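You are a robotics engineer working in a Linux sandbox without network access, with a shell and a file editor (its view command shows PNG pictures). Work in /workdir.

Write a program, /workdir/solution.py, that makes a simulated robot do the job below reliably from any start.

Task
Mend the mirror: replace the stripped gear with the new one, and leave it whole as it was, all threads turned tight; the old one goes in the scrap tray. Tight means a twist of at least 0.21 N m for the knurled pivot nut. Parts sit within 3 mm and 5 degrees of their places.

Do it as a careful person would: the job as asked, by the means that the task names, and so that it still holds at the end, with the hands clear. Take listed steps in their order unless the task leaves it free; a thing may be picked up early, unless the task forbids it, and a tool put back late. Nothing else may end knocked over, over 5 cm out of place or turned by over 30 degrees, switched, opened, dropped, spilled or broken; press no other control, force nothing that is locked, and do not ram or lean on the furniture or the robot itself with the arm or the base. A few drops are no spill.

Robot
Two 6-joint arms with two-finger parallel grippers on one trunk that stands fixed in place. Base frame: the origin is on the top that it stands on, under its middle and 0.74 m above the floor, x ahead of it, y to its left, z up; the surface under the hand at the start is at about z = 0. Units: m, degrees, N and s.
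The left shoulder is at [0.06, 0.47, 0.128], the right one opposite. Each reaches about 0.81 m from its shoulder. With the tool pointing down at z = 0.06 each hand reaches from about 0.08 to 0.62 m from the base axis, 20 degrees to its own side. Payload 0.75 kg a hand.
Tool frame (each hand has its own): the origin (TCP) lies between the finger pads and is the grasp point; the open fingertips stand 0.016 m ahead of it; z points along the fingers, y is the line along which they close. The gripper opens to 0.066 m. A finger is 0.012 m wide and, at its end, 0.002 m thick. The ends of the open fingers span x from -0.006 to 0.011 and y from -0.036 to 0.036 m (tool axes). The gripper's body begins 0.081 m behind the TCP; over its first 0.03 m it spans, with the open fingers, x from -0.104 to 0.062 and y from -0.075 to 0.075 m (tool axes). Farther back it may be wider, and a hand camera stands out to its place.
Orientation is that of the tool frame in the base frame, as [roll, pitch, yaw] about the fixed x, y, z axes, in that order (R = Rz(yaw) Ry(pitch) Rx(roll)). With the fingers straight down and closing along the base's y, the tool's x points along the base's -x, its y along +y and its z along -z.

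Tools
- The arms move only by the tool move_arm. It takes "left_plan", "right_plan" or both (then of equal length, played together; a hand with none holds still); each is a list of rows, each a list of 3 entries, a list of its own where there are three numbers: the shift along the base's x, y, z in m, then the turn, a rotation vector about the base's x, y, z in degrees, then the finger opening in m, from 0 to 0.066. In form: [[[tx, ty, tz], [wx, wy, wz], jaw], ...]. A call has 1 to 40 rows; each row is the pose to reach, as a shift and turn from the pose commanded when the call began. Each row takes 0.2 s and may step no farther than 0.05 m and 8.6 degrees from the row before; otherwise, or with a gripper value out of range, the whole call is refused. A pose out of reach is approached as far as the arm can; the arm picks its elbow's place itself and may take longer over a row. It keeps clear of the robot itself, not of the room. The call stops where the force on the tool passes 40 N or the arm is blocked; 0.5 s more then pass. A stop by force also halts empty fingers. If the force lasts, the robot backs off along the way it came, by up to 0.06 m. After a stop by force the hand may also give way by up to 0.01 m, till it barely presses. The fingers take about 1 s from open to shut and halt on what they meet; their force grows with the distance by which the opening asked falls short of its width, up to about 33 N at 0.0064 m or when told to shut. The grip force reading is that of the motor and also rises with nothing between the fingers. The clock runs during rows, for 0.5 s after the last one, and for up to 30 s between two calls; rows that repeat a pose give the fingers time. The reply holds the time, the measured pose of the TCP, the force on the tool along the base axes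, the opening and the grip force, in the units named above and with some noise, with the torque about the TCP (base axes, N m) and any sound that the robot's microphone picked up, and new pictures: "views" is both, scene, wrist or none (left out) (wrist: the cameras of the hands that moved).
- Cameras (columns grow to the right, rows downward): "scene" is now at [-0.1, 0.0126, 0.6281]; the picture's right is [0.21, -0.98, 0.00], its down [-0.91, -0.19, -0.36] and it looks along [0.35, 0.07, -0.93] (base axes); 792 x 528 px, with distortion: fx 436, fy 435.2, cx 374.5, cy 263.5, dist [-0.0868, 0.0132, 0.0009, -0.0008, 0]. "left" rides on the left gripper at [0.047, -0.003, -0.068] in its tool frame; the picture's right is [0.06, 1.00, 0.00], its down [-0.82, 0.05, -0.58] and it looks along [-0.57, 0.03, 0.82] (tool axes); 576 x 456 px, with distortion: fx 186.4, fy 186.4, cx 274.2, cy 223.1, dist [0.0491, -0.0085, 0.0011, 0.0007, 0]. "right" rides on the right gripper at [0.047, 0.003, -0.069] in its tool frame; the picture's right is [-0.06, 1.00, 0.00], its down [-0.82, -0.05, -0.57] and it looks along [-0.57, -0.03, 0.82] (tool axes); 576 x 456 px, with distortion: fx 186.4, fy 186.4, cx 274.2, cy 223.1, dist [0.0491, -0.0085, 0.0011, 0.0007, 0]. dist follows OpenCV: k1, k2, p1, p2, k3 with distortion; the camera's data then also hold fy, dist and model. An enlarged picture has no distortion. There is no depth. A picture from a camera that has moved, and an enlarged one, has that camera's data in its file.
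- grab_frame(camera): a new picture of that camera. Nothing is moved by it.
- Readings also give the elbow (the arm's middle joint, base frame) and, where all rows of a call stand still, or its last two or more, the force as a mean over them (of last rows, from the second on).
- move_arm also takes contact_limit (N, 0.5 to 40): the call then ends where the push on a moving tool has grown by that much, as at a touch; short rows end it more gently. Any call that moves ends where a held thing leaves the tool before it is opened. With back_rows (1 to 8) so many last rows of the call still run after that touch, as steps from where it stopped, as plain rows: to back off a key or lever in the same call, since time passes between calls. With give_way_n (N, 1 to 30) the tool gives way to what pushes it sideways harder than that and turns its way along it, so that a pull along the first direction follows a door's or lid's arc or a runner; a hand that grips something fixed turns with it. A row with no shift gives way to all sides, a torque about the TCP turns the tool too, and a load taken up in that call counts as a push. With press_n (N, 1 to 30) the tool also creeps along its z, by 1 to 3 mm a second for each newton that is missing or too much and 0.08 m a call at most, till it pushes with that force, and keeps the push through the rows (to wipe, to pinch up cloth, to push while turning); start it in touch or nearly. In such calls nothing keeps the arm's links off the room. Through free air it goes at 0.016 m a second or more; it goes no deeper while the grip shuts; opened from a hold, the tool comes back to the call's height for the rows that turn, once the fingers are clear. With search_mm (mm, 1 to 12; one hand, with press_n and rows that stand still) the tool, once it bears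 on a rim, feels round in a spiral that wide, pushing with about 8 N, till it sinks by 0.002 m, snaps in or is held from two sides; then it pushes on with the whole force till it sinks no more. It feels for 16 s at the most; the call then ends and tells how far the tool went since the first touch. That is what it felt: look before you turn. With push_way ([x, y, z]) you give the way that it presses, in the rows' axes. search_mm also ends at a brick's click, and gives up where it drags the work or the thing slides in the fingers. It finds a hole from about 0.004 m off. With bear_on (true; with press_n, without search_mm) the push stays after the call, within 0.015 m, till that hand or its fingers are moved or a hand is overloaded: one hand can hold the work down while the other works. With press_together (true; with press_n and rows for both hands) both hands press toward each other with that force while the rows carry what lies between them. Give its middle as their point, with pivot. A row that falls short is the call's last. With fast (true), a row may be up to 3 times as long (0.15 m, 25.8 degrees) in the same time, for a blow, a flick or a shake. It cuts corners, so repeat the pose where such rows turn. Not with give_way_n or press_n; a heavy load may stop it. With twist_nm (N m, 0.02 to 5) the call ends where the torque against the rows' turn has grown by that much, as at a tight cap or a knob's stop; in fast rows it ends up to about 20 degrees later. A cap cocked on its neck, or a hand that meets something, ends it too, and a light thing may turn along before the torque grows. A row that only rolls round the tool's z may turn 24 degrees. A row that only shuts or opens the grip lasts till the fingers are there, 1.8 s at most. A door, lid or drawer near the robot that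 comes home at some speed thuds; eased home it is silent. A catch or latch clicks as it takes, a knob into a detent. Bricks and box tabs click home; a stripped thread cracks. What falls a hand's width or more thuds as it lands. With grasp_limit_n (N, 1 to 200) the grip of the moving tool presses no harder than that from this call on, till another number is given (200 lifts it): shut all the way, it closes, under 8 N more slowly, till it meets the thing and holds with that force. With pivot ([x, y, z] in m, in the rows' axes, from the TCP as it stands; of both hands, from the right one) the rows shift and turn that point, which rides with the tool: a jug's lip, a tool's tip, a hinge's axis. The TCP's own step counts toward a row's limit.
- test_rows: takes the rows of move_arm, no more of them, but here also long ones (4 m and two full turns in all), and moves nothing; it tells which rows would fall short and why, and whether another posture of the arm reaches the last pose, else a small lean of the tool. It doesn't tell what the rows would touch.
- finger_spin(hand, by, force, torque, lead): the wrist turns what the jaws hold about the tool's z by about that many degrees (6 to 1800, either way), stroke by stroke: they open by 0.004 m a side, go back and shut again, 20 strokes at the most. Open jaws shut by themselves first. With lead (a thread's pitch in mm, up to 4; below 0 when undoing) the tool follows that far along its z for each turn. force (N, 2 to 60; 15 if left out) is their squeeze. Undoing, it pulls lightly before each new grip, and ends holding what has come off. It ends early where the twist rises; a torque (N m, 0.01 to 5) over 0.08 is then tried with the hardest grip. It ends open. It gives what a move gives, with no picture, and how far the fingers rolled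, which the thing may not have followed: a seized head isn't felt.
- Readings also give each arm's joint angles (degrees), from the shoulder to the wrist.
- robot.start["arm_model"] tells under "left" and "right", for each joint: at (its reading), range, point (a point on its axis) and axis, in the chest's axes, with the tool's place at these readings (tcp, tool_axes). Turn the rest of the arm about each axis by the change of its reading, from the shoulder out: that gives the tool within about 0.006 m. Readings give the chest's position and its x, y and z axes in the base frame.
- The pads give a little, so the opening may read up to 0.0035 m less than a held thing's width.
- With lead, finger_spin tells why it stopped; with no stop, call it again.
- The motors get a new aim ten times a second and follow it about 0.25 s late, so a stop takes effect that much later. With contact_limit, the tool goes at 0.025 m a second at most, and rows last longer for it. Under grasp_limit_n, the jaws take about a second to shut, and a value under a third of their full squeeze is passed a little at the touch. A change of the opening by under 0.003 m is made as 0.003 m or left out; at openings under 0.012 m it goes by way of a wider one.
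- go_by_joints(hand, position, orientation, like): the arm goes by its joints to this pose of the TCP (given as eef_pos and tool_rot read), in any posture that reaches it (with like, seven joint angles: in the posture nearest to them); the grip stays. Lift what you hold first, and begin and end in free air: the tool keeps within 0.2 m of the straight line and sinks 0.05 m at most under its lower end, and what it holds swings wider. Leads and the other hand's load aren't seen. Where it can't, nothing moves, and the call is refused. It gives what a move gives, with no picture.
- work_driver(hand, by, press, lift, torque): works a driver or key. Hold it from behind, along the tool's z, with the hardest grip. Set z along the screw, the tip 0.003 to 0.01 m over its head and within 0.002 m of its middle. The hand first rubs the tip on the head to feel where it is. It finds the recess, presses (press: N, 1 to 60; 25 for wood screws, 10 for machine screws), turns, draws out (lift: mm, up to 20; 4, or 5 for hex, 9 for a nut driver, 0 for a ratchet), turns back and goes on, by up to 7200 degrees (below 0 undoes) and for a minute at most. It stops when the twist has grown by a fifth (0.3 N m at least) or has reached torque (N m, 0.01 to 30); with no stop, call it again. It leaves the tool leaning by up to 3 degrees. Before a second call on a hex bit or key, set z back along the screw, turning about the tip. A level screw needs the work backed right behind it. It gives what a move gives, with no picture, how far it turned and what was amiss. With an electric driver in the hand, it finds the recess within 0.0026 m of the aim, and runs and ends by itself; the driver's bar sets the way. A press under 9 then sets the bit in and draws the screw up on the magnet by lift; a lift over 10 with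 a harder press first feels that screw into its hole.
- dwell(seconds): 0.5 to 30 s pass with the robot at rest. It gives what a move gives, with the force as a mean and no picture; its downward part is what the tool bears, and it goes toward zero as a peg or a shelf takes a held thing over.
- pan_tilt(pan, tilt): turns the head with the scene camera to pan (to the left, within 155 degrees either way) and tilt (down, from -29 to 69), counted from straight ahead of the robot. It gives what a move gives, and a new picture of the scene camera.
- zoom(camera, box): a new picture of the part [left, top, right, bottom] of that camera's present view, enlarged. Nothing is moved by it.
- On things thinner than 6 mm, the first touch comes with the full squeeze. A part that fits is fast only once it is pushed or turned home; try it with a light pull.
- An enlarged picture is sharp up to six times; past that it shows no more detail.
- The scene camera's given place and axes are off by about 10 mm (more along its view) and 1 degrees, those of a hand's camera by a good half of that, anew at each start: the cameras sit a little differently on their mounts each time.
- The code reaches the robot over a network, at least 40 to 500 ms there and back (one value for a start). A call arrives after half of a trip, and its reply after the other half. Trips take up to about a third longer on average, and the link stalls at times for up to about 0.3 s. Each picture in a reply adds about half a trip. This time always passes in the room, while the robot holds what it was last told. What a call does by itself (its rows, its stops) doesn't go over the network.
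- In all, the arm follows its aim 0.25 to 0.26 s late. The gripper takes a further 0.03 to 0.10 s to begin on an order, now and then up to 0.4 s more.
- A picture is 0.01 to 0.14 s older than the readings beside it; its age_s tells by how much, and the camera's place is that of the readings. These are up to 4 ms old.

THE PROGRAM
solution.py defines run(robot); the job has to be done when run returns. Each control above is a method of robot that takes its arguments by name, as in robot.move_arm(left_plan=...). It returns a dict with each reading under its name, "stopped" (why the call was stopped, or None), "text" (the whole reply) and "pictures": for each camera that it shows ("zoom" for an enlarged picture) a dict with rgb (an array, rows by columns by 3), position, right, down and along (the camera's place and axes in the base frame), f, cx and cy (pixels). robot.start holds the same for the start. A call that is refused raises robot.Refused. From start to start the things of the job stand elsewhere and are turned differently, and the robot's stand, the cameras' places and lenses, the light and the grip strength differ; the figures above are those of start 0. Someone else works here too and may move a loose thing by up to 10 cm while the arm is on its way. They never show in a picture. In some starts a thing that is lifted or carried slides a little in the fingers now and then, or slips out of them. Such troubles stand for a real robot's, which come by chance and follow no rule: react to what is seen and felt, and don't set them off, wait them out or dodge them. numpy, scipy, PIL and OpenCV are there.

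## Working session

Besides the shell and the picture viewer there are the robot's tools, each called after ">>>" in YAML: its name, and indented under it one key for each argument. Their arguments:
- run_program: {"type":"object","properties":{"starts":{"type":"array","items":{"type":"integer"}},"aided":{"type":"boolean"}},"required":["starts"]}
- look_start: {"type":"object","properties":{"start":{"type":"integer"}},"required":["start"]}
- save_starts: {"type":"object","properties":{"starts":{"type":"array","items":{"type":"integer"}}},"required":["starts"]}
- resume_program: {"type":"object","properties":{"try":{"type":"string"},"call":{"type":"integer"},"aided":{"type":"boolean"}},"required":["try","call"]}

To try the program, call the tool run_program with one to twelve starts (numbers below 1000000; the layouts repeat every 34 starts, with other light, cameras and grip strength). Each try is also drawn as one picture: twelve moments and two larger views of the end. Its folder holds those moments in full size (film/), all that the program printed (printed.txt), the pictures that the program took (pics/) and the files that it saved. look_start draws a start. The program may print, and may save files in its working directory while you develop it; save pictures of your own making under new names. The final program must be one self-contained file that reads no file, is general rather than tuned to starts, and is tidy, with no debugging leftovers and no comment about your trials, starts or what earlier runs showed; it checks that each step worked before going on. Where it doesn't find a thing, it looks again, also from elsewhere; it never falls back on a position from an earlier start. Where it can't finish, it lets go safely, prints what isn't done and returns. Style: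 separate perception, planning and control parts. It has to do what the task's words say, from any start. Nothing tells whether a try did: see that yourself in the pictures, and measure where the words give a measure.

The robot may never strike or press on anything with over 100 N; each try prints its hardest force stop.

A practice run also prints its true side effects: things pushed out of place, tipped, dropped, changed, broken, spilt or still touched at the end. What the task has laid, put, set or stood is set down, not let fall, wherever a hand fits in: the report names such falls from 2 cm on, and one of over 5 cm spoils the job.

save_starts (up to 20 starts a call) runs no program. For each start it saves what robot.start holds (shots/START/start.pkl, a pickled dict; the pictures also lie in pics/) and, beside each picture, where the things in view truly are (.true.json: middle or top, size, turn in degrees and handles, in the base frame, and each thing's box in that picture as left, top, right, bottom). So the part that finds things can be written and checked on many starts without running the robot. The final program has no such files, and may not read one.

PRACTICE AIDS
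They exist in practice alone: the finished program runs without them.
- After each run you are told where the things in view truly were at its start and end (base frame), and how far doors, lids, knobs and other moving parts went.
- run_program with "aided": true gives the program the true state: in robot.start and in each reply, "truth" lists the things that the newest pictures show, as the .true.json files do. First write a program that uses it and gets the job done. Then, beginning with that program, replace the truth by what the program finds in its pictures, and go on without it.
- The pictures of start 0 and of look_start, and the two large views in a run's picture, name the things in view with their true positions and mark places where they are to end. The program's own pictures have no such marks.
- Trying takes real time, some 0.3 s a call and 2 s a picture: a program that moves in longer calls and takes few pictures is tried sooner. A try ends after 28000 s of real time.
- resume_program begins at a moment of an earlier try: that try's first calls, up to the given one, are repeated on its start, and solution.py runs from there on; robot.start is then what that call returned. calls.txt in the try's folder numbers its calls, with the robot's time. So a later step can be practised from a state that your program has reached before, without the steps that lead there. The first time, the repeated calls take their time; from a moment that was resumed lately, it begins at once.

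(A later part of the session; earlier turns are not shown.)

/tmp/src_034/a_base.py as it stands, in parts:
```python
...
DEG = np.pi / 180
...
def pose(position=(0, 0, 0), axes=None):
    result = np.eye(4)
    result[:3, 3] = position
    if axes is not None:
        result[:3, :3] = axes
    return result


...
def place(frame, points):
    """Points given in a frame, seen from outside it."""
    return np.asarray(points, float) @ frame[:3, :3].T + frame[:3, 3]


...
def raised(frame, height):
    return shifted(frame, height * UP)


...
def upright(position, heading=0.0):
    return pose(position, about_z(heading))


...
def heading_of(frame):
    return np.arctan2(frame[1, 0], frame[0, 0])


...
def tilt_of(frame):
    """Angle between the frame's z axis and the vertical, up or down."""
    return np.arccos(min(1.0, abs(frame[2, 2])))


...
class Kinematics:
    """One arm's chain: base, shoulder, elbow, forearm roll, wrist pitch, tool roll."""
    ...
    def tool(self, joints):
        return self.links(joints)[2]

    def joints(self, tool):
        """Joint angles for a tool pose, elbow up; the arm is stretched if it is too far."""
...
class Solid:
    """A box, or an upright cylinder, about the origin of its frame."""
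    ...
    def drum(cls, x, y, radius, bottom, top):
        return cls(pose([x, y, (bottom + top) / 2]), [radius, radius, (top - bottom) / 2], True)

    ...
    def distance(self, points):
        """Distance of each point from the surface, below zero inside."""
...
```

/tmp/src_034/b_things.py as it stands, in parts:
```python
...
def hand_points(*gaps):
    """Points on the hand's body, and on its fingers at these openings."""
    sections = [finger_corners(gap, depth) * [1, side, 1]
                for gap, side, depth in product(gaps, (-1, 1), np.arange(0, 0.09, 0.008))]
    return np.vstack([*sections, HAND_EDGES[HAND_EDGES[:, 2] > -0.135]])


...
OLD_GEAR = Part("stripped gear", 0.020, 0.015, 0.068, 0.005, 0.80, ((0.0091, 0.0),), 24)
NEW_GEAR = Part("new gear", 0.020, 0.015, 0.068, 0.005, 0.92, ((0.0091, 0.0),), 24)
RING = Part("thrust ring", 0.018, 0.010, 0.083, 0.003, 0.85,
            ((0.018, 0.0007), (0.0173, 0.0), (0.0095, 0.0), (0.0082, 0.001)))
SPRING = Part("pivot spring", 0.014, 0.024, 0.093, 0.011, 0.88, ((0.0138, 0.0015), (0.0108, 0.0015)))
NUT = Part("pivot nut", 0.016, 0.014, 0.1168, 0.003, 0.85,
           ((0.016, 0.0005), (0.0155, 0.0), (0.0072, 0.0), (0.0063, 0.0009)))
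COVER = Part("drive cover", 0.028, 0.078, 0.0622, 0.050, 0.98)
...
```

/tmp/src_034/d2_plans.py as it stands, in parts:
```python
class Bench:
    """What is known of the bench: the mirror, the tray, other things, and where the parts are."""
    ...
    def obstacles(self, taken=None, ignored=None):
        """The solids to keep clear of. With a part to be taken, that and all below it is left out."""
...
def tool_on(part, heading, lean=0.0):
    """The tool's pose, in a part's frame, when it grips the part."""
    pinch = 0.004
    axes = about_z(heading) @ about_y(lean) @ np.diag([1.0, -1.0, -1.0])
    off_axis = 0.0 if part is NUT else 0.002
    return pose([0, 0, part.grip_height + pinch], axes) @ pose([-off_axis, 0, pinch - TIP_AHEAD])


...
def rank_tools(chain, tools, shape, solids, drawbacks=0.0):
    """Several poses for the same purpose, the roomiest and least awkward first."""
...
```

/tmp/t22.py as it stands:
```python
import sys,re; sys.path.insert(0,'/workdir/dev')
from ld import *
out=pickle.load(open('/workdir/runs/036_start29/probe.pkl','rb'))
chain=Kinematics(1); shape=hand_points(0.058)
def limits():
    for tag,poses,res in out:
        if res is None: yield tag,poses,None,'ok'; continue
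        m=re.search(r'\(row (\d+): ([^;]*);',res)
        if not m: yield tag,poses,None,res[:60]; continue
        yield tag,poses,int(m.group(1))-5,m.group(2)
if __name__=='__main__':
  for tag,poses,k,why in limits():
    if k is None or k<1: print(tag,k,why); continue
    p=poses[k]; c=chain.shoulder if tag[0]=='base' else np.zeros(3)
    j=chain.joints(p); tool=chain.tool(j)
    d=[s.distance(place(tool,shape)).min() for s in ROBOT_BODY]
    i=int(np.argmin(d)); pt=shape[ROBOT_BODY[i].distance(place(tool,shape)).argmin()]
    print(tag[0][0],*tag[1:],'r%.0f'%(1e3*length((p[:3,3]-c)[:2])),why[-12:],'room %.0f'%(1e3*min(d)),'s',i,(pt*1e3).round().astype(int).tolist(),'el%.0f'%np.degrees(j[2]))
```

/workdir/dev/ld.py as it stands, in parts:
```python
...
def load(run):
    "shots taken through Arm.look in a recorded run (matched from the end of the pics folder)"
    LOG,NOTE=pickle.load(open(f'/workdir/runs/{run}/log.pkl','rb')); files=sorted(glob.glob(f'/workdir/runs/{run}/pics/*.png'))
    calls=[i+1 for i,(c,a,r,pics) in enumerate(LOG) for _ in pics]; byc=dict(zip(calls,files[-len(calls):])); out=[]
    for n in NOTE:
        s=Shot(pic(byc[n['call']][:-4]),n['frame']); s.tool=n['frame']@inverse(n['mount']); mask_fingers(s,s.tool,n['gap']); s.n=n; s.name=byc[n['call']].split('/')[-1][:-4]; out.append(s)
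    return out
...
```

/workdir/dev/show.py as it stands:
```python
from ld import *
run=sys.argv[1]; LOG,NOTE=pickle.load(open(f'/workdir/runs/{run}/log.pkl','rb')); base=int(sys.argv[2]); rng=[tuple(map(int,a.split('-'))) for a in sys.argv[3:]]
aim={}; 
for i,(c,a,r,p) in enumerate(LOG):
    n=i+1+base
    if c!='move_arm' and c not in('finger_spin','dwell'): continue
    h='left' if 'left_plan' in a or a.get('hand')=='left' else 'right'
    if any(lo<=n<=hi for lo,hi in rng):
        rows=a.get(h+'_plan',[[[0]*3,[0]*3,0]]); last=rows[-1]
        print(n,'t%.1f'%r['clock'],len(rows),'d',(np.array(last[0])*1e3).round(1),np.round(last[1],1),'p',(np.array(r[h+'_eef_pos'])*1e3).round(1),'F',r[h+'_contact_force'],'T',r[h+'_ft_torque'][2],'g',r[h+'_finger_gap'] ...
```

```bash
cd /workdir && sed -n 81,400p /tmp/t22.txt | grep -v "joint 6" | grep -E "^b -60 0.(09|13) (0|30|-30|60) |^b -1" | sed "s/robot's body //; s/, /,/g" | cut -c1-70 | paste - - | head -60; grep -E "^m" /tmp/t22.txt | sed "s/robot's body //; s/, /,/g" | cut -c1-62 | paste - - | head -45; grep -c "'mast'" /tmp/t22.txt
```

```text
b -60 0.09 0 0 r115 room -17 s 9 [66,0,-56] el153	b -60 0.09 0 -16 r120 room 6 s 9 [66,0,-56] el146
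b -60 0.09 0 16 r115 room -30 s 9 [66,0,-56] el160	b -60 0.09 0 -30 r125 room 30 s 9 [66,0,-56] el140
b -60 0.09 0 30 r120 room -44 s 9 [68,-7,-81] el165	b -60 0.09 30 0 r135 room 1 s 9 [66,24,-68] el151
b -60 0.09 -30 0 r120 room -14 s 9 [66,-24,-56] el152	b -60 0.09 30 -16 r140 room 20 s 9 [66,24,-56] el144
b -60 0.09 30 16 r135 room -21 s 9 [68,34,-81] el157	b -60 0.09 30 -30 r140 room 32 s 8 [9,31,16] el139
b -60 0.09 30 30 r135 room -31 s 9 [68,34,-96] el162	b -60 0.09 60 0 r145 room 1 s 9 [36,76,-81] el149
b -60 0.09 60 -16 r145 room 14 s 9 [36,76,-81] el145	b -60 0.09 60 16 r145 room -12 s 9 [36,76,-81] el153
b -60 0.09 60 -30 r145 room 30 s 8 [9,31,16] el142	b -60 0.09 60 30 r150 room -12 s 9 [36,76,-81] el155
b -60 0.13 0 30 r75 room -25 s 9 [66,-24,-56] el157	b -60 0.13 30 0 r75 room -16 s 9 [17,33,-24] el150
b -60 0.13 -30 0 r75 room -16 s 9 [17,-33,-24] el150	b -60 0.13 30 -16 r70 room -18 s 9 [9,31,16] el147
b -60 0.13 30 16 r90 room -14 s 9 [18,52,-32] el153	b -60 0.13 30 -30 r70 room -21 s 9 [9,31,16] el145
b -60 0.13 30 30 r115 room -25 s 9 [66,24,-56] el156	b -60 0.13 60 0 r85 room -24 s 9 [15,45,-16] el149
b -60 0.13 60 -16 r90 room -18 s 9 [15,45,-16] el146	b -60 0.13 60 16 r95 room -22 s 9 [17,48,-24] el151
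b -60 0.13 60 -30 r90 room -14 s 9 [15,45,-16] el145	b -60 0.13 60 30 r110 room -17 s 9 [18,52,-32] el152
b -100 0.012 -90 0 r185 room 33 s 7 [-16,-48,-24] el152	b -100 0.012 -90 -24 r185 room 31 s 7 [-18,-52,-32] el150
b -100 0.012 -45 0 r170 room 22 s 7 [15,-45,-16] el155	b -100 0.012 -45 -24 r150 room 9 s 7 [14,-41,-8] el148
b -100 0.012 0 0 r165 room 14 s 8 [66,0,-56] el156	b -100 0.012 0 -24 r110 room -6 s 7 [10,-30,8] el152
b -100 0.012 45 0 r160 room 13 s 7 [15,45,-16] el157	b -100 0.012 45 -24 r135 room -5 s 7 [10,34,8] el150
b -100 0.012 90 0 r185 room 33 s 7 [-16,48,-24] el152	b -100 0.012 90 -24 r180 room 26 s 7 [-18,52,-32] el151
b -100 0.09 -90 0 r150 room 8 s 9 [7,-76,-81] el149	b -100 0.09 -90 -24 r150 room 10 s 9 [22,-76,-81] el148
b -100 0.09 -45 0 r145 room 6 s 9 [36,-76,-81] el149	b -100 0.09 -45 -24 r145 room 32 s 8 [9,-31,16] el141
b -100 0.09 0 0 r115 room -17 s 9 [66,0,-56] el153	b -100 0.09 0 -24 r120 room 16 s 9 [66,0,-56] el143
b -100 0.09 45 0 r140 room 1 s 9 [36,76,-81] el150	b -100 0.09 45 -24 r140 room 28 s 8 [9,31,16] el142
b -100 0.09 90 0 r150 room 8 s 9 [-7,76,-81] el149	b -100 0.09 90 -24 r150 room 10 s 9 [22,76,-81] el148
b -125 0.012 -90 0 r185 room 3 s 11 [-106,-34,-96] el152	b -125 0.012 -90 -24 r180 room -16 s 11 [-36,-76,-96] el151
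b -125 0.012 -45 0 r165 room -6 s 11 [36,-76,-81] el156	b -125 0.012 -45 -24 r160 room -4 s 11 [36,-76,-81] el146
b -125 0.012 0 0 r165 room -0 s 11 [68,-34,-96] el156	b -125 0.012 0 -24 r110 room -9 s 11 [36,-76,-81] el152
b -125 0.012 45 0 r170 room 6 s 11 [68,34,-96] el155	b -125 0.012 45 -24 r150 room 9 s 7 [14,41,-8] el148
b -125 0.012 90 0 r185 room 9 s 11 [36,76,-96] el152	b -125 0.012 90 -24 r185 room 29 s 11 [36,76,-81] el150
b -125 0.09 -90 0 r150 room 8 s 9 [-7,-76,-81] el149	b -125 0.09 -90 -24 r150 room 4 s 11 [-18,-52,-32] el148
b -125 0.09 -45 0 r140 room 1 s 9 [36,-76,-81] el150	b -125 0.09 -45 -24 r140 room 9 s 11 [-18,-52,-32] el142
b -125 0.09 0 0 r115 room -17 s 9 [66,0,-56] el153	b -125 0.09 0 -24 r120 room 7 s 11 [15,-45,-16] el143
b -125 0.09 45 0 r145 room 6 s 9 [36,76,-81] el149	b -125 0.09 45 -24 r145 room 32 s 8 [9,31,16] el141
b -125 0.09 90 0 r150 room 8 s 9 [7,76,-81] el149	b -125 0.09 90 -24 r150 room 10 s 9 [22,76,-81] el148
b -150 0.012 0 0 r220 room -13 s 11 [68,-34,-81] el146	b -150 0.012 0 -24 r200 room -5 s 11 [17,-48,-24] el134
b -150 0.012 45 0 r230 room -12 s 11 [68,-7,-81] el144	b -150 0.012 45 -24 r155 room -20 s 11 [66,-24,-56] el147
b -150 0.012 90 0 r235 room -12 s 11 [36,76,-81] el143	b -150 0.012 90 -24 r175 room -17 s 11 [66,24,-56] el152
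b -150 0.09 -45 0 r205 room -4 s 11 [-13,-45,-16] el140	b -150 0.09 -45 -24 r205 room -6 s 11 [-13,-45,-16] el131
b -150 0.09 0 0 r200 room -4 s 11 [15,-45,-16] el141	b -150 0.09 0 -24 r195 room -3 s 11 [14,-41,-8] el129
b -150 0.09 45 0 r165 room -4 s 11 [15,-45,-16] el146	b -150 0.09 45 -24 r165 room 1 s 11 [9,-31,16] el138
b -150 0.09 90 0 r190 room -1 s 11 [15,45,-16] el143	b -150 0.09 90 -24 r190 room 6 s 11 [15,45,-16] el142
m 20 0.012 -90 0 r120 room -17 s 1 [-106,7,-81] el98	m 20 0.012 -90 -24 r180 room -10 s 1 [-106,34,-125] el101
m 20 0.012 -90 24 r60 room -29 s 2 [-106,7,-81] el96	m 20 0.012 -45 0 r85 room -17 s 1 [-74,-34,-81] el96
m 20 0.012 -45 -24 r115 room -17 s 2 [-36,-76,-125] el79	m 20 0.012 -45 24 r70 room -21 s 2 [-106,-34,-96] el111
m 20 0.012 0 0 r105 room -12 s 1 [-22,-76,-81] el97	m 20 0.012 0 24 r105 room -7 s 1 [-36,-76,-81] el118
m 20 0.012 45 0 r105 room -14 s 1 [36,-76,-81] el97	m 20 0.012 45 -24 r90 room -2 s 0 [17,-48,-24] el80
m 20 0.012 45 24 r125 room -14 s 1 [36,-76,-96] el112	m 20 0.012 90 0 r85 room -22 s 1 [66,-12,-56] el96
m 20 0.012 90 -24 r50 room -20 s 1 [66,-24,-56] el96	m 20 0.012 90 24 r120 room -23 s 1 [68,-34,-111] el96
m 20 0.1 -90 0 r90 room -18 s 2 [-106,20,-81] el89	m 20 0.1 -90 -24 r145 room -22 s 2 [-106,34,-125] el92
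m 20 0.1 -45 0 r40 room -29 s 2 [-36,-30,-81] el84	m 20 0.1 -45 -24 r75 room -30 s 2 [-36,-46,-81] el67
m 20 0.1 -45 24 r45 room -26 s 2 [-74,-34,-81] el104	m 20 0.1 0 0 r65 room -24 s 2 [-7,-76,-81] el87
m 20 0.1 0 24 r65 room -23 s 2 [-30,-66,-64] el109	m 20 0.1 45 0 r60 room -25 s 2 [36,-46,-81] el86
m 20 0.1 45 -24 r65 room -9 s 1 [10,-34,8] el72	m 20 0.1 45 24 r80 room -29 s 2 [25,-66,-64] el101
m 20 0.1 90 0 r50 room -19 s 2 [66,-12,-81] el85	m 20 0.1 90 24 r90 room -29 s 2 [66,-12,-81] el86
m 55 0.012 -90 0 r100 room -5 s 1 [-36,76,-81] el109	m 55 0.012 -90 -24 r120 room -24 s 1 [-36,76,-96] el109
m 55 0.012 -90 24 r80 room -10 s 2 [-106,34,-81] el108	m 55 0.012 -45 0 r125 room -17 s 1 [-106,-7,-81] el114
m 55 0.012 -45 -24 r180 room -3 s 0 [-106,-7,-81] el110	m 55 0.012 -45 24 r65 room -27 s 2 [-106,-7,-81] el119
m 55 0.012 0 0 r95 room -8 s 1 [-36,-61,-81] el108	m 55 0.012 0 -24 r120 room -24 s 1 [-36,-76,-96] el93
m 55 0.012 0 24 r80 room -4 s 2 [-106,-34,-96] el125	m 55 0.012 45 0 r105 room -10 s 1 [7,-76,-81] el110
m 55 0.012 45 -24 r105 room -9 s 1 [36,-76,-81] el98	m 55 0.012 45 24 r105 room -9 s 1 [-36,-76,-81] el121
m 55 0.012 90 0 r95 room -8 s 1 [36,-61,-81] el108	m 55 0.012 90 -24 r80 room -5 s 0 [10,-34,8] el108
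m 55 0.012 90 24 r120 room -24 s 1 [36,-76,-96] el109	m 55 0.1 -90 0 r65 room -19 s 2 [-59,34,-81] el95
m 55 0.1 -90 -24 r80 room -25 s 2 [-36,61,-81] el94	m 55 0.1 -90 24 r55 room -27 s 2 [-106,34,-125] el98
m 55 0.1 -45 0 r100 room -28 s 2 [-106,-7,-81] el102	m 55 0.1 -45 -24 r155 room -4 s 2 [-106,-7,-81] el99
m 55 0.1 0 0 r65 room -21 s 2 [-36,-46,-81] el95	m 55 0.1 0 -24 r90 room -28 s 2 [-33,-70,-72] el80
m 55 0.1 0 24 r55 room -22 s 2 [-74,-34,-81] el113	m 55 0.1 45 0 r75 room -28 s 2 [7,-76,-81] el97
m 55 0.1 45 -24 r70 room -27 s 2 [36,-76,-81] el84	m 55 0.1 45 24 r75 room -29 s 2 [-36,-76,-96] el108
m 55 0.1 90 0 r55 room -24 s 2 [36,-34,-81] el93	m 55 0.1 90 -24 r60 room -12 s 2 [68,-34,-81] el99
m 55 0.1 90 24 r70 room -21 s 2 [27,-38,-72] el91	m 90 0.012 -90 0 r105 room -12 s 1 [-22,76,-81] el114
m 90 0.012 -90 -24 r110 room -7 s 1 [22,76,-81] el107	m 90 0.012 -90 24 r105 room -7 s 1 [-36,76,-81] el119
m 90 0.012 -45 0 r95 room -17 s 1 [-74,34,-81] el111	m 90 0.012 -45 -24 r115 room -15 s 1 [-36,76,-96] el98
m 90 0.012 -45 24 r70 room -29 s 2 [-106,34,-96] el123	m 90 0.012 0 0 r125 room -17 s 1 [-106,-34,-81] el118
m 90 0.012 0 -24 r180 room -10 s 1 [-106,-34,-125] el114	m 90 0.012 0 24 r70 room -27 s 2 [-106,-20,-81] el124
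m 90 0.012 45 0 r105 room -14 s 1 [-36,-76,-81] el114	m 90 0.012 45 -24 r125 room -14 s 1 [-36,-76,-96] el109
m 90 0.012 45 24 r90 room -1 s 0 [-18,-52,-32] el118	m 90 0.012 90 0 r110 room -8 s 1 [22,-76,-81] el115
m 90 0.012 90 -24 r105 room -7 s 1 [36,-76,-81] el119	m 90 0.012 90 24 r110 room -7 s 1 [-22,-76,-81] el107
m 90 0.1 -90 0 r80 room -29 s 2 [-22,76,-81] el101	m 90 0.1 -90 -24 r95 room -15 s 2 [36,76,-125] el98
m 90 0.1 -90 24 r65 room -18 s 2 [-24,59,-48] el103	m 90 0.1 -45 0 r115 room -3 s 2 [-90,34,-81] el109
m 90 0.1 -45 -24 r115 room -13 s 2 [-36,76,-125] el92	m 90 0.1 -45 24 r55 room -25 s 2 [-90,34,-81] el113
m 90 0.1 0 0 r50 room -20 s 2 [-36,-15,-81] el93	m 90 0.1 0 -24 r135 room -26 s 2 [-106,-34,-81] el97
m 90 0.1 45 0 r85 room -23 s 2 [-36,-76,-125] el102	m 90 0.1 45 -24 r95 room -27 s 2 [-22,-76,-81] el96
m 90 0.1 45 24 r65 room -10 s 2 [-74,-34,-81] el106	m 90 0.1 90 0 r80 room -29 s 2 [22,-76,-81] el101
m 90 0.1 90 -24 r65 room -16 s 2 [20,-56,-40] el103	m 90 0.1 90 24 r95 room -15 s 2 [-36,-76,-125] el98
m 120 0.012 -90 0 r110 room -13 s 1 [36,76,-81] el108	m 120 0.012 -90 -24 r100 room -1 s 1 [36,76,-81] el97
m 120 0.012 -90 24 r115 room -8 s 1 [7,76,-81] el117	m 120 0.012 -45 0 r110 room -14 s 1 [-36,76,-81] el108
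m 120 0.012 -45 -24 r120 room -7 s 1 [-22,76,-81] el90	m 120 0.012 -45 24 r100 room 0 s 0 [-18,52,-32] el125
6
```

```bash
cd /workdir && cat > /tmp/t23.py <<'E'
__name__='x'
exec(open('/tmp/t22.py').read())
shape=hand_points(0.066)
D=[(tag,poses,k) for tag,poses,k,why in limits() if tag[0]=='base' and tag[1] in(-60,-100) and k and k>0 and 'body' in why and tag[2]<.1 and abs(tag[3])<=120]
for R in (.10,.105,.11,.115):
  for top in (.07,.08,.09,.10,.11):
    s=Solid.drum(.06,.47,R,-.05,top); e=[]
    for tag,poses,k in D:
        room=np.array([s.distance(place(p,shape)).min() for p in poses]); km=np.argmax(room<0) if (room<0).any() else 36
        e.append((km-k)*5)   # >0: model lets it go further than the robot does
    e=np.array(e); print(R,top,'mean %.1f sd %.1f'%(e.mean(),e.std()),'max',e.max(),'min',e.min())
s=Solid.drum(.06,.47,.11,-.05,.09)
out=[]
for tag,poses,k in D:
    room=np.array([s.distance(place(p,shape)).min() for p in poses]); km=np.argmax(room<0) if (room<0).any() else 36
    out.append('%s:%d'%(','.join(map(str,tag[1:])),(km-k)*5))
print(' '.join(o for o,(t,_,_) in zip(out,D) if abs(t[3])<=60 and t[4]<=0))
E
python /tmp/t23.py
```

```text
0.1 0.07 mean 35.3 sd 33.7 max 90 min -10
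0.1 0.08 mean 9.9 sd 9.4 max 25 min -20
0.1 0.09 mean 4.8 sd 10.5 max 20 min -35
0.1 0.1 mean 0.3 sd 11.3 max 20 min -35
0.1 0.11 mean -4.2 sd 14.2 max 20 min -65
0.105 0.07 mean 31.9 sd 36.1 max 90 min -15
0.105 0.08 mean 4.7 sd 9.3 max 20 min -25
0.105 0.09 mean -0.4 sd 10.4 max 15 min -40
0.105 0.1 mean -5.1 sd 10.9 max 10 min -40
0.105 0.11 mean -9.5 sd 14.0 max 10 min -70
0.11 0.07 mean 28.7 sd 38.4 max 90 min -20
0.11 0.08 mean -0.4 sd 9.2 max 15 min -30
0.11 0.09 mean -5.4 sd 10.4 max 10 min -45
0.11 0.1 mean -10.1 sd 10.9 max 5 min -45
0.11 0.11 mean -14.5 sd 14.0 max 5 min -75
0.115 0.07 mean 25.5 sd 40.8 max 90 min -25
0.115 0.08 mean -5.4 sd 9.1 max 10 min -35
0.115 0.09 mean -10.7 sd 10.3 max 0 min -50
0.115 0.1 mean -15.2 sd 10.8 max 0 min -50
0.115 0.11 mean -19.5 sd 14.0 max 0 min -80
-60,0.012,0,0:-15 -60,0.012,0,-16:-35 -60,0.012,0,-30:-10 -60,0.012,30,0:-15 -60,0.012,-30,0:-20 -60,0.012,30,-16:-15 -60,0.012,30,-30:0 -60,0.012,60,0:-15 -60,0.012,-60,0:-15 -60,0.012,60,-16:-5 -60,0.012,60,-30:5 -60,0.05,0,0:5 -60,0.05,0,-16:5 -60,0.05,0,-30:5 -60,0.05,30,0:5 -60,0.05,-30,0:-5 -60,0.05,30,-16:5 -60,0.05,30,-30:5 -60,0.05,60,0:0 -60,0.05,-60,0:-5 -60,0.05,60,-16:0 -60,0.05,60,-30:5 -60,0.09,0,0:5 -60,0.09,0,-16:5 -60,0.09,0,-30:5 -60,0.09,30,0:5 -60,0.09,-30,0:-10 -60,0.09,30,-16:5 -60,0.09,30,-30:5 -60,0.09,60,0:0 -60,0.09,-60,0:-5 -60,0.09,60,-16:0 -60,0.09,60,-30:0 -100,0.012,-45,0:-5 -100,0.012,-45,-24:5 -100,0.012,0,0:-10 -100,0.012,0,-24:-20 -100,0.012,45,0:-15 -100,0.012,45,-24:-10 -100,0.09,-45,0:5 -100,0.09,-45,-24:5 -100,0.09,0,0:5 -100,0.09,0,-24:5 -100,0.09,45,0:0 -100,0.09,45,-24:0
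```

```bash
cd /workdir && cat > /tmp/t24.py <<'E'
import sys; sys.path.insert(0,'/workdir/dev')
from ld import *
LOG,NOTE=pickle.load(open('/workdir/runs/%s/log.pkl'%sys.argv[1],'rb'))
n=[n for n in NOTE if n['call']>=int(sys.argv[2])][0]
P={p.name:p for p in (OLD_GEAR,NEW_GEAR,RING,SPRING,NUT,COVER)}
b=Bench(); b.mirror=n['mirror']; b.mounted=[]; b.lying={P[k]:v for k,v in n['lying'].items()}
g=b.lying[NEW_GEAR]; K=Kinematics(1); sol=b.obstacles(NEW_GEAR); print(g[:3,3],b.mirror[:3,3],np.degrees(n['offsets']).round(1))
keep=Solid.drum(.06,.47,.112,-.05,.085)
for name,opening,step,shies in (('now',.058,15,[(0,0)]),('fine',.058,5,[(0,0)]),('fine+shy',.058,5,[(.005,0)]),('fine+up',.058,5,[(0,.004)]),('fine+both',.058,5,[(.005,.004)]),('fine+-both',.058,5,[(-.005,.004)]),('narrow',.050,5,[(.005,.004)])):
    shape=hand_points(opening,.04); fing=shape[shape[:,2]>-.05]; t0=time.time()
    keys=[(h,l,s) for h in range(-180,180,step) for l in (0,8,-8,16,-16,24,-24,30,-30) for s in shies]
    tools=[raised(upright(g[:3,3])@tool_on(NEW_GEAR,h*DEG,l*DEG)@pose([-s[0],0,0]),s[1]) for h,l,s in keys]
    C=rank_tools(K,tools,shape,sol); R=[]
    for c in C:
        if c.room>0:
            read=K.tool(K.joints(c.tool)-n['offsets']); m=keep.distance(place(read,fing)).min()
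            R.append((min(c.room,m),c.room,m,np.degrees(heading_of(c.tool)),np.degrees(tilt_of(c.tool))))
    R.sort(reverse=True); print(name,'%.1fs'%(time.time()-t0),len(R),['%.1f/%.1f h%.0f t%.0f'%(1e3*r[1],1e3*r[2],r[3],r[4]) for r in R[:4]])
E
python /tmp/t24.py 034_start29 185; python /tmp/t24.py 034_start63 197; python /tmp/t24.py 034_start62 190;  python /tmp/t24.py 034_start28 185
```

```text
[ 0.0423  0.3374 -0.0005] [0.141  0.2085 0.002 ] [ 0.5 -0.5 -0.3  0.5 -0.3 -0.1]
now 0.1s 8 ['5.0/1.4 h60 t16', '0.1/8.6 h75 t30', '6.8/-2.2 h60 t8', '0.6/-2.4 h90 t0']
fine 0.3s 25 ['5.3/4.1 h65 t16', '3.0/6.6 h70 t24', '2.4/1.6 h65 t8', '5.0/1.4 h60 t16']
fine+shy 0.2s 27 ['5.6/8.8 h65 t16', '5.5/6.5 h65 t8', '3.6/11.6 h70 t16', '6.5/2.7 h60 t8']
fine+up 0.2s 32 ['5.4/4.1 h65 t16', '3.3/6.7 h70 t24', '2.4/3.9 h65 t24', '2.4/1.6 h65 t8']
fine+both 0.2s 33 ['5.8/8.9 h65 t16', '5.6/6.6 h65 t8', '3.6/11.6 h70 t16', '7.0/2.8 h60 t8']
fine+-both 0.2s 27 ['2.6/2.4 h70 t30', '1.2/1.3 h90 t8', '0.8/2.1 h70 t24', '0.7/3.1 h-130 t30']
narrow 0.3s 52 ['7.5/9.2 h65 t16', '6.9/11.6 h70 t16', '8.3/6.7 h65 t8', '4.5/13.2 h75 t24']
[0.0429 0.3358 0.002 ] [0.1427 0.2079 0.0016] [ 0.6 -0.2 -0.3  0.7 -0.7  1. ]
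now 0.1s 12 ['3.5/2.7 h60 t16', '2.4/9.9 h75 t24', '1.6/9.9 h75 t30', '0.5/5.7 h-120 t24']
fine 0.3s 40 ['8.1/5.4 h65 t16', '4.4/8.0 h70 t16', '3.9/7.9 h70 t24', '5.5/3.1 h65 t8']
fine+shy 0.3s 46 ['8.1/8.1 h65 t8', '6.7/12.8 h70 t16', '7.2/4.5 h60 t8', '4.1/14.4 h75 t24']
fine+up 0.3s 44 ['6.3/8.0 h70 t24', '8.7/5.5 h65 t16', '4.5/8.1 h70 t16', '5.5/3.2 h65 t8']
fine+both 0.3s 50 ['8.9/8.1 h65 t8', '6.7/12.9 h70 t16', '5.6/10.3 h65 t16', '8.4/4.5 h60 t8']
fine+-both 0.2s 40 ['4.1/4.3 h-130 t30', '4.5/3.7 h70 t30', '4.6/3.4 h70 t24', '1.9/5.7 h75 t30']
narrow 0.3s 72 ['10.3/12.9 h70 t16', '11.8/8.2 h65 t8', '7.0/10.8 h70 t8', '6.9/10.4 h65 t16']
[0.0979 0.3517 0.    ] [0.1389 0.2044 0.0016] [ 0.9  0.5 -0.7  2.7  1.9 -0.6]
now 0.1s 1 ['3.0/4.7 h105 t8']
fine 0.3s 5 ['3.3/3.2 h100 t8', '3.0/4.7 h105 t8', '1.7/2.4 h110 t8', '1.3/0.6 h95 t8']
fine+shy 0.2s 3 ['6.2/5.5 h95 t8', '4.0/8.1 h100 t8', '4.4/3.0 h90 t8']
fine+up 0.2s 7 ['4.4/4.7 h105 t8', '3.3/3.2 h100 t8', '3.1/7.9 h100 t16', '3.8/2.4 h110 t8']
fine+both 0.2s 6 ['6.2/5.6 h95 t8', '4.8/8.1 h100 t8', '4.7/3.1 h90 t8', '2.2/9.5 h105 t8']
fine+-both 0.2s 2 ['2.8/3.1 h100 t16', '0.8/1.0 h95 t16']
narrow 0.2s 6 ['6.2/5.6 h95 t8', '4.8/8.1 h100 t8', '4.7/3.0 h90 t8', '2.2/9.5 h105 t8']
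[0.0993 0.3498 0.0025] [0.1406 0.205  0.001 ] [ 1.1  0.6 -0.8  2.8  1.9 -0.6]
now 0.1s 2 ['2.5/6.9 h105 t8', '1.9/0.1 h90 t8']
fine 0.2s 7 ['5.5/5.2 h100 t8', '3.4/2.6 h95 t8', '2.5/6.9 h105 t8', '2.3/4.6 h110 t8']
fine+shy 0.2s 4 ['5.1/7.5 h95 t8', '4.3/10.0 h100 t8', '2.7/5.0 h90 t8', '1.1/1.7 h85 t8']
fine+up 0.2s 8 ['5.5/5.2 h100 t8', '4.8/6.9 h105 t8', '3.5/4.6 h110 t8', '3.4/2.6 h95 t8']
fine+both 0.2s 4 ['7.4/7.5 h95 t8', '6.0/5.0 h90 t8', '4.3/10.0 h100 t8', '1.2/1.8 h85 t8']
fine+-both 0.2s 9 ['4.3/5.3 h100 t16', '2.8/3.1 h95 t16', '1.6/2.1 h105 t8', '1.1/5.8 h105 t16']
narrow 0.2s 4 ['7.4/7.5 h95 t8', '6.0/4.9 h90 t8', '4.3/10.0 h100 t8', '1.5/1.9 h85 t8']
```

```bash
cd /workdir && sed -n 305,372p runs/034_start63/notes.txt | grep -v feel | cut -c1-170; python dev/show.py 034_start63 0 558-573 | cut -c1-190
```

```text
== lay the stripped gear in the scrap tray call 528 t 703.4
[531] find stripped gear 0.73/144 [-0.   0.  -0.1] deg [-1.   1.1  0.7] mm
[533] find stripped gear 0.79/144 [0.  0.  0.1] deg [ 0.3 -0.6  0.7] mm
[538] load stripped gear 0.70/126 [0.1 0.5 0.2] deg [-0.   0.1  0. ] mm
[539] spot tray 0.9727
[541] load stripped gear 0.79/126 [ -0.1   0.1 -15. ] deg [-0. -0.  0.] mm
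[549] rest stripped gear 0.0011
[555] find mirror right 0.65/255 [ 0.5 -0.4 -2.6] deg [2.2 0.1 0.9] mm
[555] offsets [-0.2, 0.6, -0.6, 0.1, 0.1, -1.1]
[557] find stripped gear 0.78/144 [ 0.  -0.  -1.7] deg [-8.4 -3.8 -1.6] mm
[559] find stripped gear 0.79/144 [ 0.  -0.   0.1] deg [-0.4 -0.1 -0.9] mm
[572] TROUBLE the fingers missed the stripped gear
[577] sight post  0.89/248 [0.  0.  0.1] deg [-0.2 -0.1 -0.1] mm
[577] on plate stripped gear 0.35/144 
[580] search stripped gear 0.36/144 [-0. -0.  7.] deg [-17.9 -19.9  10.6] mm [ 0.0211 -0.1687  0.004 ]
[581] search stripped gear 0.20/144 [ 0.  -0.   7.5] deg [ 20.  -23.6   9.8] mm [-0.0846 -0.3276  0.    ]
[582] search stripped gear 0.31/144 [ 0. -0. 10.] deg [ 1.2 21.7 -7.7] mm [ 0.2928 -0.116   0.    ]
[583] search stripped gear 0.70/144 [ 0.  -0.  -0.9] deg [8.4 4.8 0.9] mm [0.1347 0.1692 0.14  ]
[585] find stripped gear 0.66/144 [-0. -0. -0.] deg [ 0.3 -0.   1.1] mm
[587] find stripped gear 0.78/144 [-0.   0.   0.1] deg [ 0.2 -0.6  0.2] mm
[592] load stripped gear 0.86/125 [ 0.2  0.5 -0.1] deg [-0.2  0.  -0.2] mm
[593] spot tray 0.9727
[595] load stripped gear 0.79/125 [-0.   0.1 -0. ] deg [ 0.  0. -0.] mm
[603] rest stripped gear 0.0013
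[609] find stripped gear 0.76/144 [-0.  -0.  -1.6] deg [-8.9 -3.4 -1.2] mm
[611] find stripped gear 0.80/144 [0. 0. 0.] deg [-0.3 -0.3 -1. ] mm
[624] load stripped gear 0.69/133 [ 0.8 -0.4  1.9] deg [-0.3  0.1 -0.4] mm
[625] spot tray 0.9727
[627] spot tray 0.9574
[628] load stripped gear 0.83/132 [ 0.3 -0.1  0.2] deg [-0. -0.  0.] mm
[638] rest stripped gear -0.0015
[643] spot tray 0.9682
[644] in tray 0.69/144 [-0.   0.  -2.8] deg [4.9 3.  1.8] mm
== clear the hands call 644 t 887.5
558 t764.5 8 d [ -4.2  25.9 -66. ] [0.4 0.1 0.1] p [134.7 163.  182.3] F [-0.1, 3.5, 1.0] T 0.01 g 0.058 0.0 roll -6.8  
560 t766.2 3 d [-1.2  0.  -1.5] [-0.2  0.   0. ] p [132.4 163.4 182.1] F [-1.4, -10.0, -3.9] T -0.01 g 0.058 0.0 roll -6.8  
561 t767.0 1 d [ 1.3 -0.3 -5.3] [-0.2  0.3 -0.2] p [132.4 163.7 178.7] F [1.1, 8.4, 3.3] T 0.0 g 0.058 0.0 roll -6.8  
562 t767.8 1 d [-0.1 -0.6  4.3] [ 0.6 -0.1 -0. ] p [132.7 163.1 173. ] F [2.3, 19.3, 3.0] T 0.03 g 0.058 0.1 roll -6.5  
563 t768.6 1 d [ 0.   0.1 -2.4] [-0.  -0.1  0.1] p [132.7 163.2 170.7] F [1.6, 18.7, 3.6] T 0.01 g 0.058 0.0 roll -6.5  
564 t769.4 1 d [-1.6  0.3 -2.4] [0.  0.  0.1] p [131.1 163.3 166.8] F [2.3, 20.3, 3.3] T -0.01 g 0.058 0.1 roll -7.2  
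565 t770.2 1 d [2.9 1.5 2.9] [ 0.7 -0.3 -0.4] p [133.4 163.6 167.1] F [1.3, 10.8, 0.3] T 0.02 g 0.058 0.1 roll -7.0  
566 t771.0 1 d [-3.5 -1.3 -7.7] [-0.8  0.1  0.3] p [134.2 163.6 164.2] F [3.0, 17.3, 2.4] T 0.0 g 0.058 0.1 roll -7.0  
567 t771.8 1 d [-1.   0.2 -2.3] [0.  0.2 0.1] p [133.9 163.4 160.1] F [3.5, 18.8, 3.4] T 0.02 g 0.058 0.1 roll -6.9  
568 t772.6 1 d [ 0.   0.1 -2.4] [-0.  0. -0.] p [133.9 163.6 159. ] F [1.9, 17.9, 2.7] T 0.01 g 0.058 0.0 roll -6.9  
569 t773.3 1 d [ 0.   0.1 -2.4] [-0.  0. -0.] p [133.9 162.9 153.8] F [3.3, 21.2, 2.8] T 0.05 g 0.058 0.2 roll -6.9  
570 t774.1 1 d [  3.5   0.2 -11.2] [-1.  -0.  -0.3] p [133.1 162.5 152.8] F [-2.3, -10.6, -3.9] T -0.05 g 0.058 0.0 roll -7.0  
571 t775.6 1 d [0. 0. 0.] [0. 0. 0.] p [132.7 162.6 153. ] F [0.3, 9.0, 5.2] T 0.11 g 0.0552 32.7 roll -7.0 {'grasp_limit_n': 200} 
572 t776.9 1 d [0. 0. 0.] [0. 0. 0.] p [133.1 163.7 153.3] F [0.5, 9.6, 2.9] T 0.01 g 0.0582 0.0 roll -7.0  
```

```bash
cd /workdir && sed -n 106,128p runs/034_start63/notes.txt | grep -v feel | cut -c1-170; echo; sed -n 152,160p runs/034_start62/notes.txt | grep -v feel | cut -c1-170; echo; cat runs/03[0-4]_*/notes.txt | grep TROUBLE | sed -E 's/^\[[0-9]+\] //; s/(new gear|stripped gear|thrust ring|pivot spring|pivot nut)/P/; s/(left|right)/H/' | cut -c1-70 | sort | uniq -c | sort -rn
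```

```text
[205] find new gear 0.96/144 [ 0.  -0.  -0.1] deg [-0.3 -0.  -0.3] mm
[207] find new gear 0.97/144 [-0.  -0.   0.2] deg [ 0.2 -0.5  0.5] mm
[222] load new gear 0.94/134 [-0.3  0.4  0.2] deg [-0.4 -0.1 -0.3] mm
[222] square [ 0.3 -0.2 -0. ] deg [2.4 3.9 5.6] mm
[222] square [ 0.3 -0.2 -0. ] deg [2.4 3.9 5.6] mm
[222] TROUBLE the new gear sits askew in the fingers
[224] square [ 0.3 -0.2 -0. ] deg [2.4 3.9 5.6] mm
[225] spot tray 0.9727
[227] load new gear 0.96/135 [-0.   2.2 -1.8] deg [0.1 0.1 0.4] mm

== put on the thrust ring call 268 t 407.9
[270] find thrust ring 0.87/193 [ 0. -0.  0.] deg [-0.4  0.4  1.6] mm
[272] find thrust ring 0.81/189 [ 0.  0. -0.] deg [ 0.3 -0.2 -1.2] mm
[279] load thrust ring 0.69/162 [ 0.  -0.2  0. ] deg [0.2 0.1 0.1] mm
[279] square [-0.2  0.7  0. ] deg [-1.4 -0.  -3. ] mm
[279] square [-0.2  0.7  0. ] deg [-1.4 -0.  -3. ] mm
[279] TROUBLE the thrust ring sits askew in the fingers
[281] square [-0.2  0.7  0. ] deg [-1.4 -0.  -3. ] mm
[282] spot tray 0.9727

     18 TROUBLE the P is not where it was
      9 TROUBLE no hand can get at the P
      8 TROUBLE the P cannot be got into the H hand
      7 TROUBLE there is no clear way for the arm
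      7 TROUBLE the drive cover is not to be found
      6 TROUBLE the P slipped from the fingers
      4 TROUBLE the drive cover sits askew in the fingers
      4 TROUBLE the H hand is held up on its way to a part
      3 TROUBLE the fingers missed the P
      3 TROUBLE the drive cover slipped from the fingers
      3 TROUBLE the P sits askew in the fingers
      2 TROUBLE the drive cover is not where it was
      2 TROUBLE the P lies another way round
      1 TROUBLE the drive cover does not go down the post
      1 TROUBLE the P found no flat place to stand on
```

```bash
cd /workdir && python dev/show.py 034_start63 0 206-221 | cut -c1-170;  python dev/show.py 034_start62 0 271-279 | cut -c1-170; sed -n 153,165p runs/034_start62/notes.txt | grep feel
```

```text
206 t302.5 8 d [ -0.1   0.3 -68.4] [-0.2 -0.1  0.1] p [ 41.1 340.1  41.4] F [-1.0, -6.0, 0.2] T 0.04 g 0.0582 0.1 roll 9.2  
208 t304.2 3 d [-0.1 -0.8  0.5] [-0.2  0.  -0.1] p [ 40.3 338.5  43.3] F [-0.9, 1.8, 0.3] T 0.0 g 0.0582 0.0 roll 9.1  
209 t305.0 1 d [ 0.3  3.  -4.5] [1.1 0.  0.3] p [ 41.2 339.5  40.3] F [-0.6, 0.7, 4.7] T -0.01 g 0.0582 0.1 roll 8.7  
210 t305.8 1 d [-0.7  0.2 -2.3] [ 0.  -0.  -0.2] p [ 41.4 340.4  37.6] F [0.7, -1.1, 4.6] T -0.06 g 0.0582 0.1 roll 8.9  
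211 t306.6 1 d [ 0.5 -0.  -2.3] [-0.  -0.1 -0.1] p [ 40.8 339.7  35.5] F [1.0, -0.7, 5.1] T -0.03 g 0.0582 0.1 roll 9.1  
212 t307.3 1 d [ 0.   0.1 -2.3] [-0. -0.  0.] p [ 40.3 340.1  34. ] F [0.9, -0.5, 4.5] T 0.02 g 0.0582 0.0 roll 9.3  
213 t308.1 1 d [ 0.3  0.  -2.3] [0.  0.1 0.1] p [ 40.3 340.2  33.9] F [1.5, -0.4, 5.1] T -0.06 g 0.0582 0.1 roll 9.3  
214 t308.9 1 d [ 0.   0.1 -2.3] [-0. -0.  0.] p [ 40.3 340.8  32.4] F [-0.5, -0.2, 4.9] T -0.01 g 0.0582 0.1 roll 9.3  
215 t309.7 1 d [ 0.   0.1 -2.3] [-0. -0.  0.] p [ 40.5 340.4  29.4] F [-0.7, -0.4, 5.5] T -0.03 g 0.0582 0.0 roll 9.2  
216 t310.5 1 d [ 0.   0.1 -2.3] [ 0.  -0.   0.1] p [ 40.4 340.   27.6] F [1.4, 0.3, 4.8] T -0.05 g 0.0582 0.0 roll 9.3  
217 t311.3 1 d [ 0.   0.1 -2.3] [-0. -0.  0.] p [ 40.4 340.6  25.9] F [-0.1, 0.8, 5.2] T -0.02 g 0.0582 0.1 roll 9.3  
218 t312.2 2 d [ 0.   0.1 -2.3] [-0.  -0.  -0.1] p [ 40.5 340.6  23.9] F [-0.9, -0.4, 5.2] T -0.05 g 0.0582 0.1 roll 9.2  
219 t313.0 1 d [-0.4 -1.9  6.8] [-0.5 -0.1 -0.4] p [ 41.  343.6  25.2] F [-0.7, -1.9, -6.8] T 0.05 g 0.0582 0.1 roll 9.1  
220 t314.7 1 d [0. 0. 0.] [0. 0. 0.] p [ 40.7 343.3  25.9] F [-1.2, -2.8, -2.3] T 0.1 g 0.0384 33.2 roll 9.6 {'grasp_limit_n': 200} 
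221 t316.7 7 d [-0.   2.6 27. ] [ 0.5 -0.1 -0.1] p [ 40.3 343.2  54.5] F [0.2, 2.6, -1.3] T 0.05 g 0.0384 33.1 roll 9.7  
271 t418.2 8 d [  0.5  -1.1 -70. ] [ 0.2 -0.1  0.6] p [284.7  25.2  40. ] F [0.4, -0.5, 0.0] T -0.02 g 0.0545 0.1 roll -44.3  
273 t420.2 3 d [ 1.   0.3 -0.7] [-0.1  0.   0. ] p [286.   25.5  39.1] F [-2.9, 6.5, -1.4] T -0.02 g 0.0545 0.1 roll -44.5  
274 t422.1 5 d [  0.6   0.  -18.8] [0.1 0.  0.2] p [287.8  26.2  20.8] F [-4.2, 7.6, 0.8] T 0.0 g 0.0545 0.1 roll -44.7  
275 t423.4 3 d [-0.7 -0.  -0. ] [-0.1 -0.  -0.1] p [287.2  24.2  20.8] F [3.0, -7.1, 0.8] T 0.03 g 0.0545 0.0 roll -44.4  
276 t424.7 3 d [-0.2  1.  -0. ] [0.1 0.  0. ] p [285.4  27.9  17.3] F [2.8, -4.8, -1.2] T 0.0 g 0.0545 0.0 roll -44.4  
277 t426.6 1 d [0. 0. 0.] [0. 0. 0.] p [285.3  28.2  17.6] F [-0.5, 2.1, 0.1] T 0.03 g 0.0351 32.9 roll -44.3 {'grasp_limit_n': 200} 
278 t428.7 7 d [-0.9  1.3 23.5] [ 0.2  0.  -0.1] p [284.8  28.1  38.9] F [3.9, -7.4, -2.5] T -0.02 g 0.0351 32.9 roll -44.2  
[287] feel 34.8000 1.0000 3.4000
[288] feel 32.3000 -0.2000 2.6000
[289] feel 29.8000 0.8000 2.8000
[290] feel 27.4000 0.6000 2.5000
```

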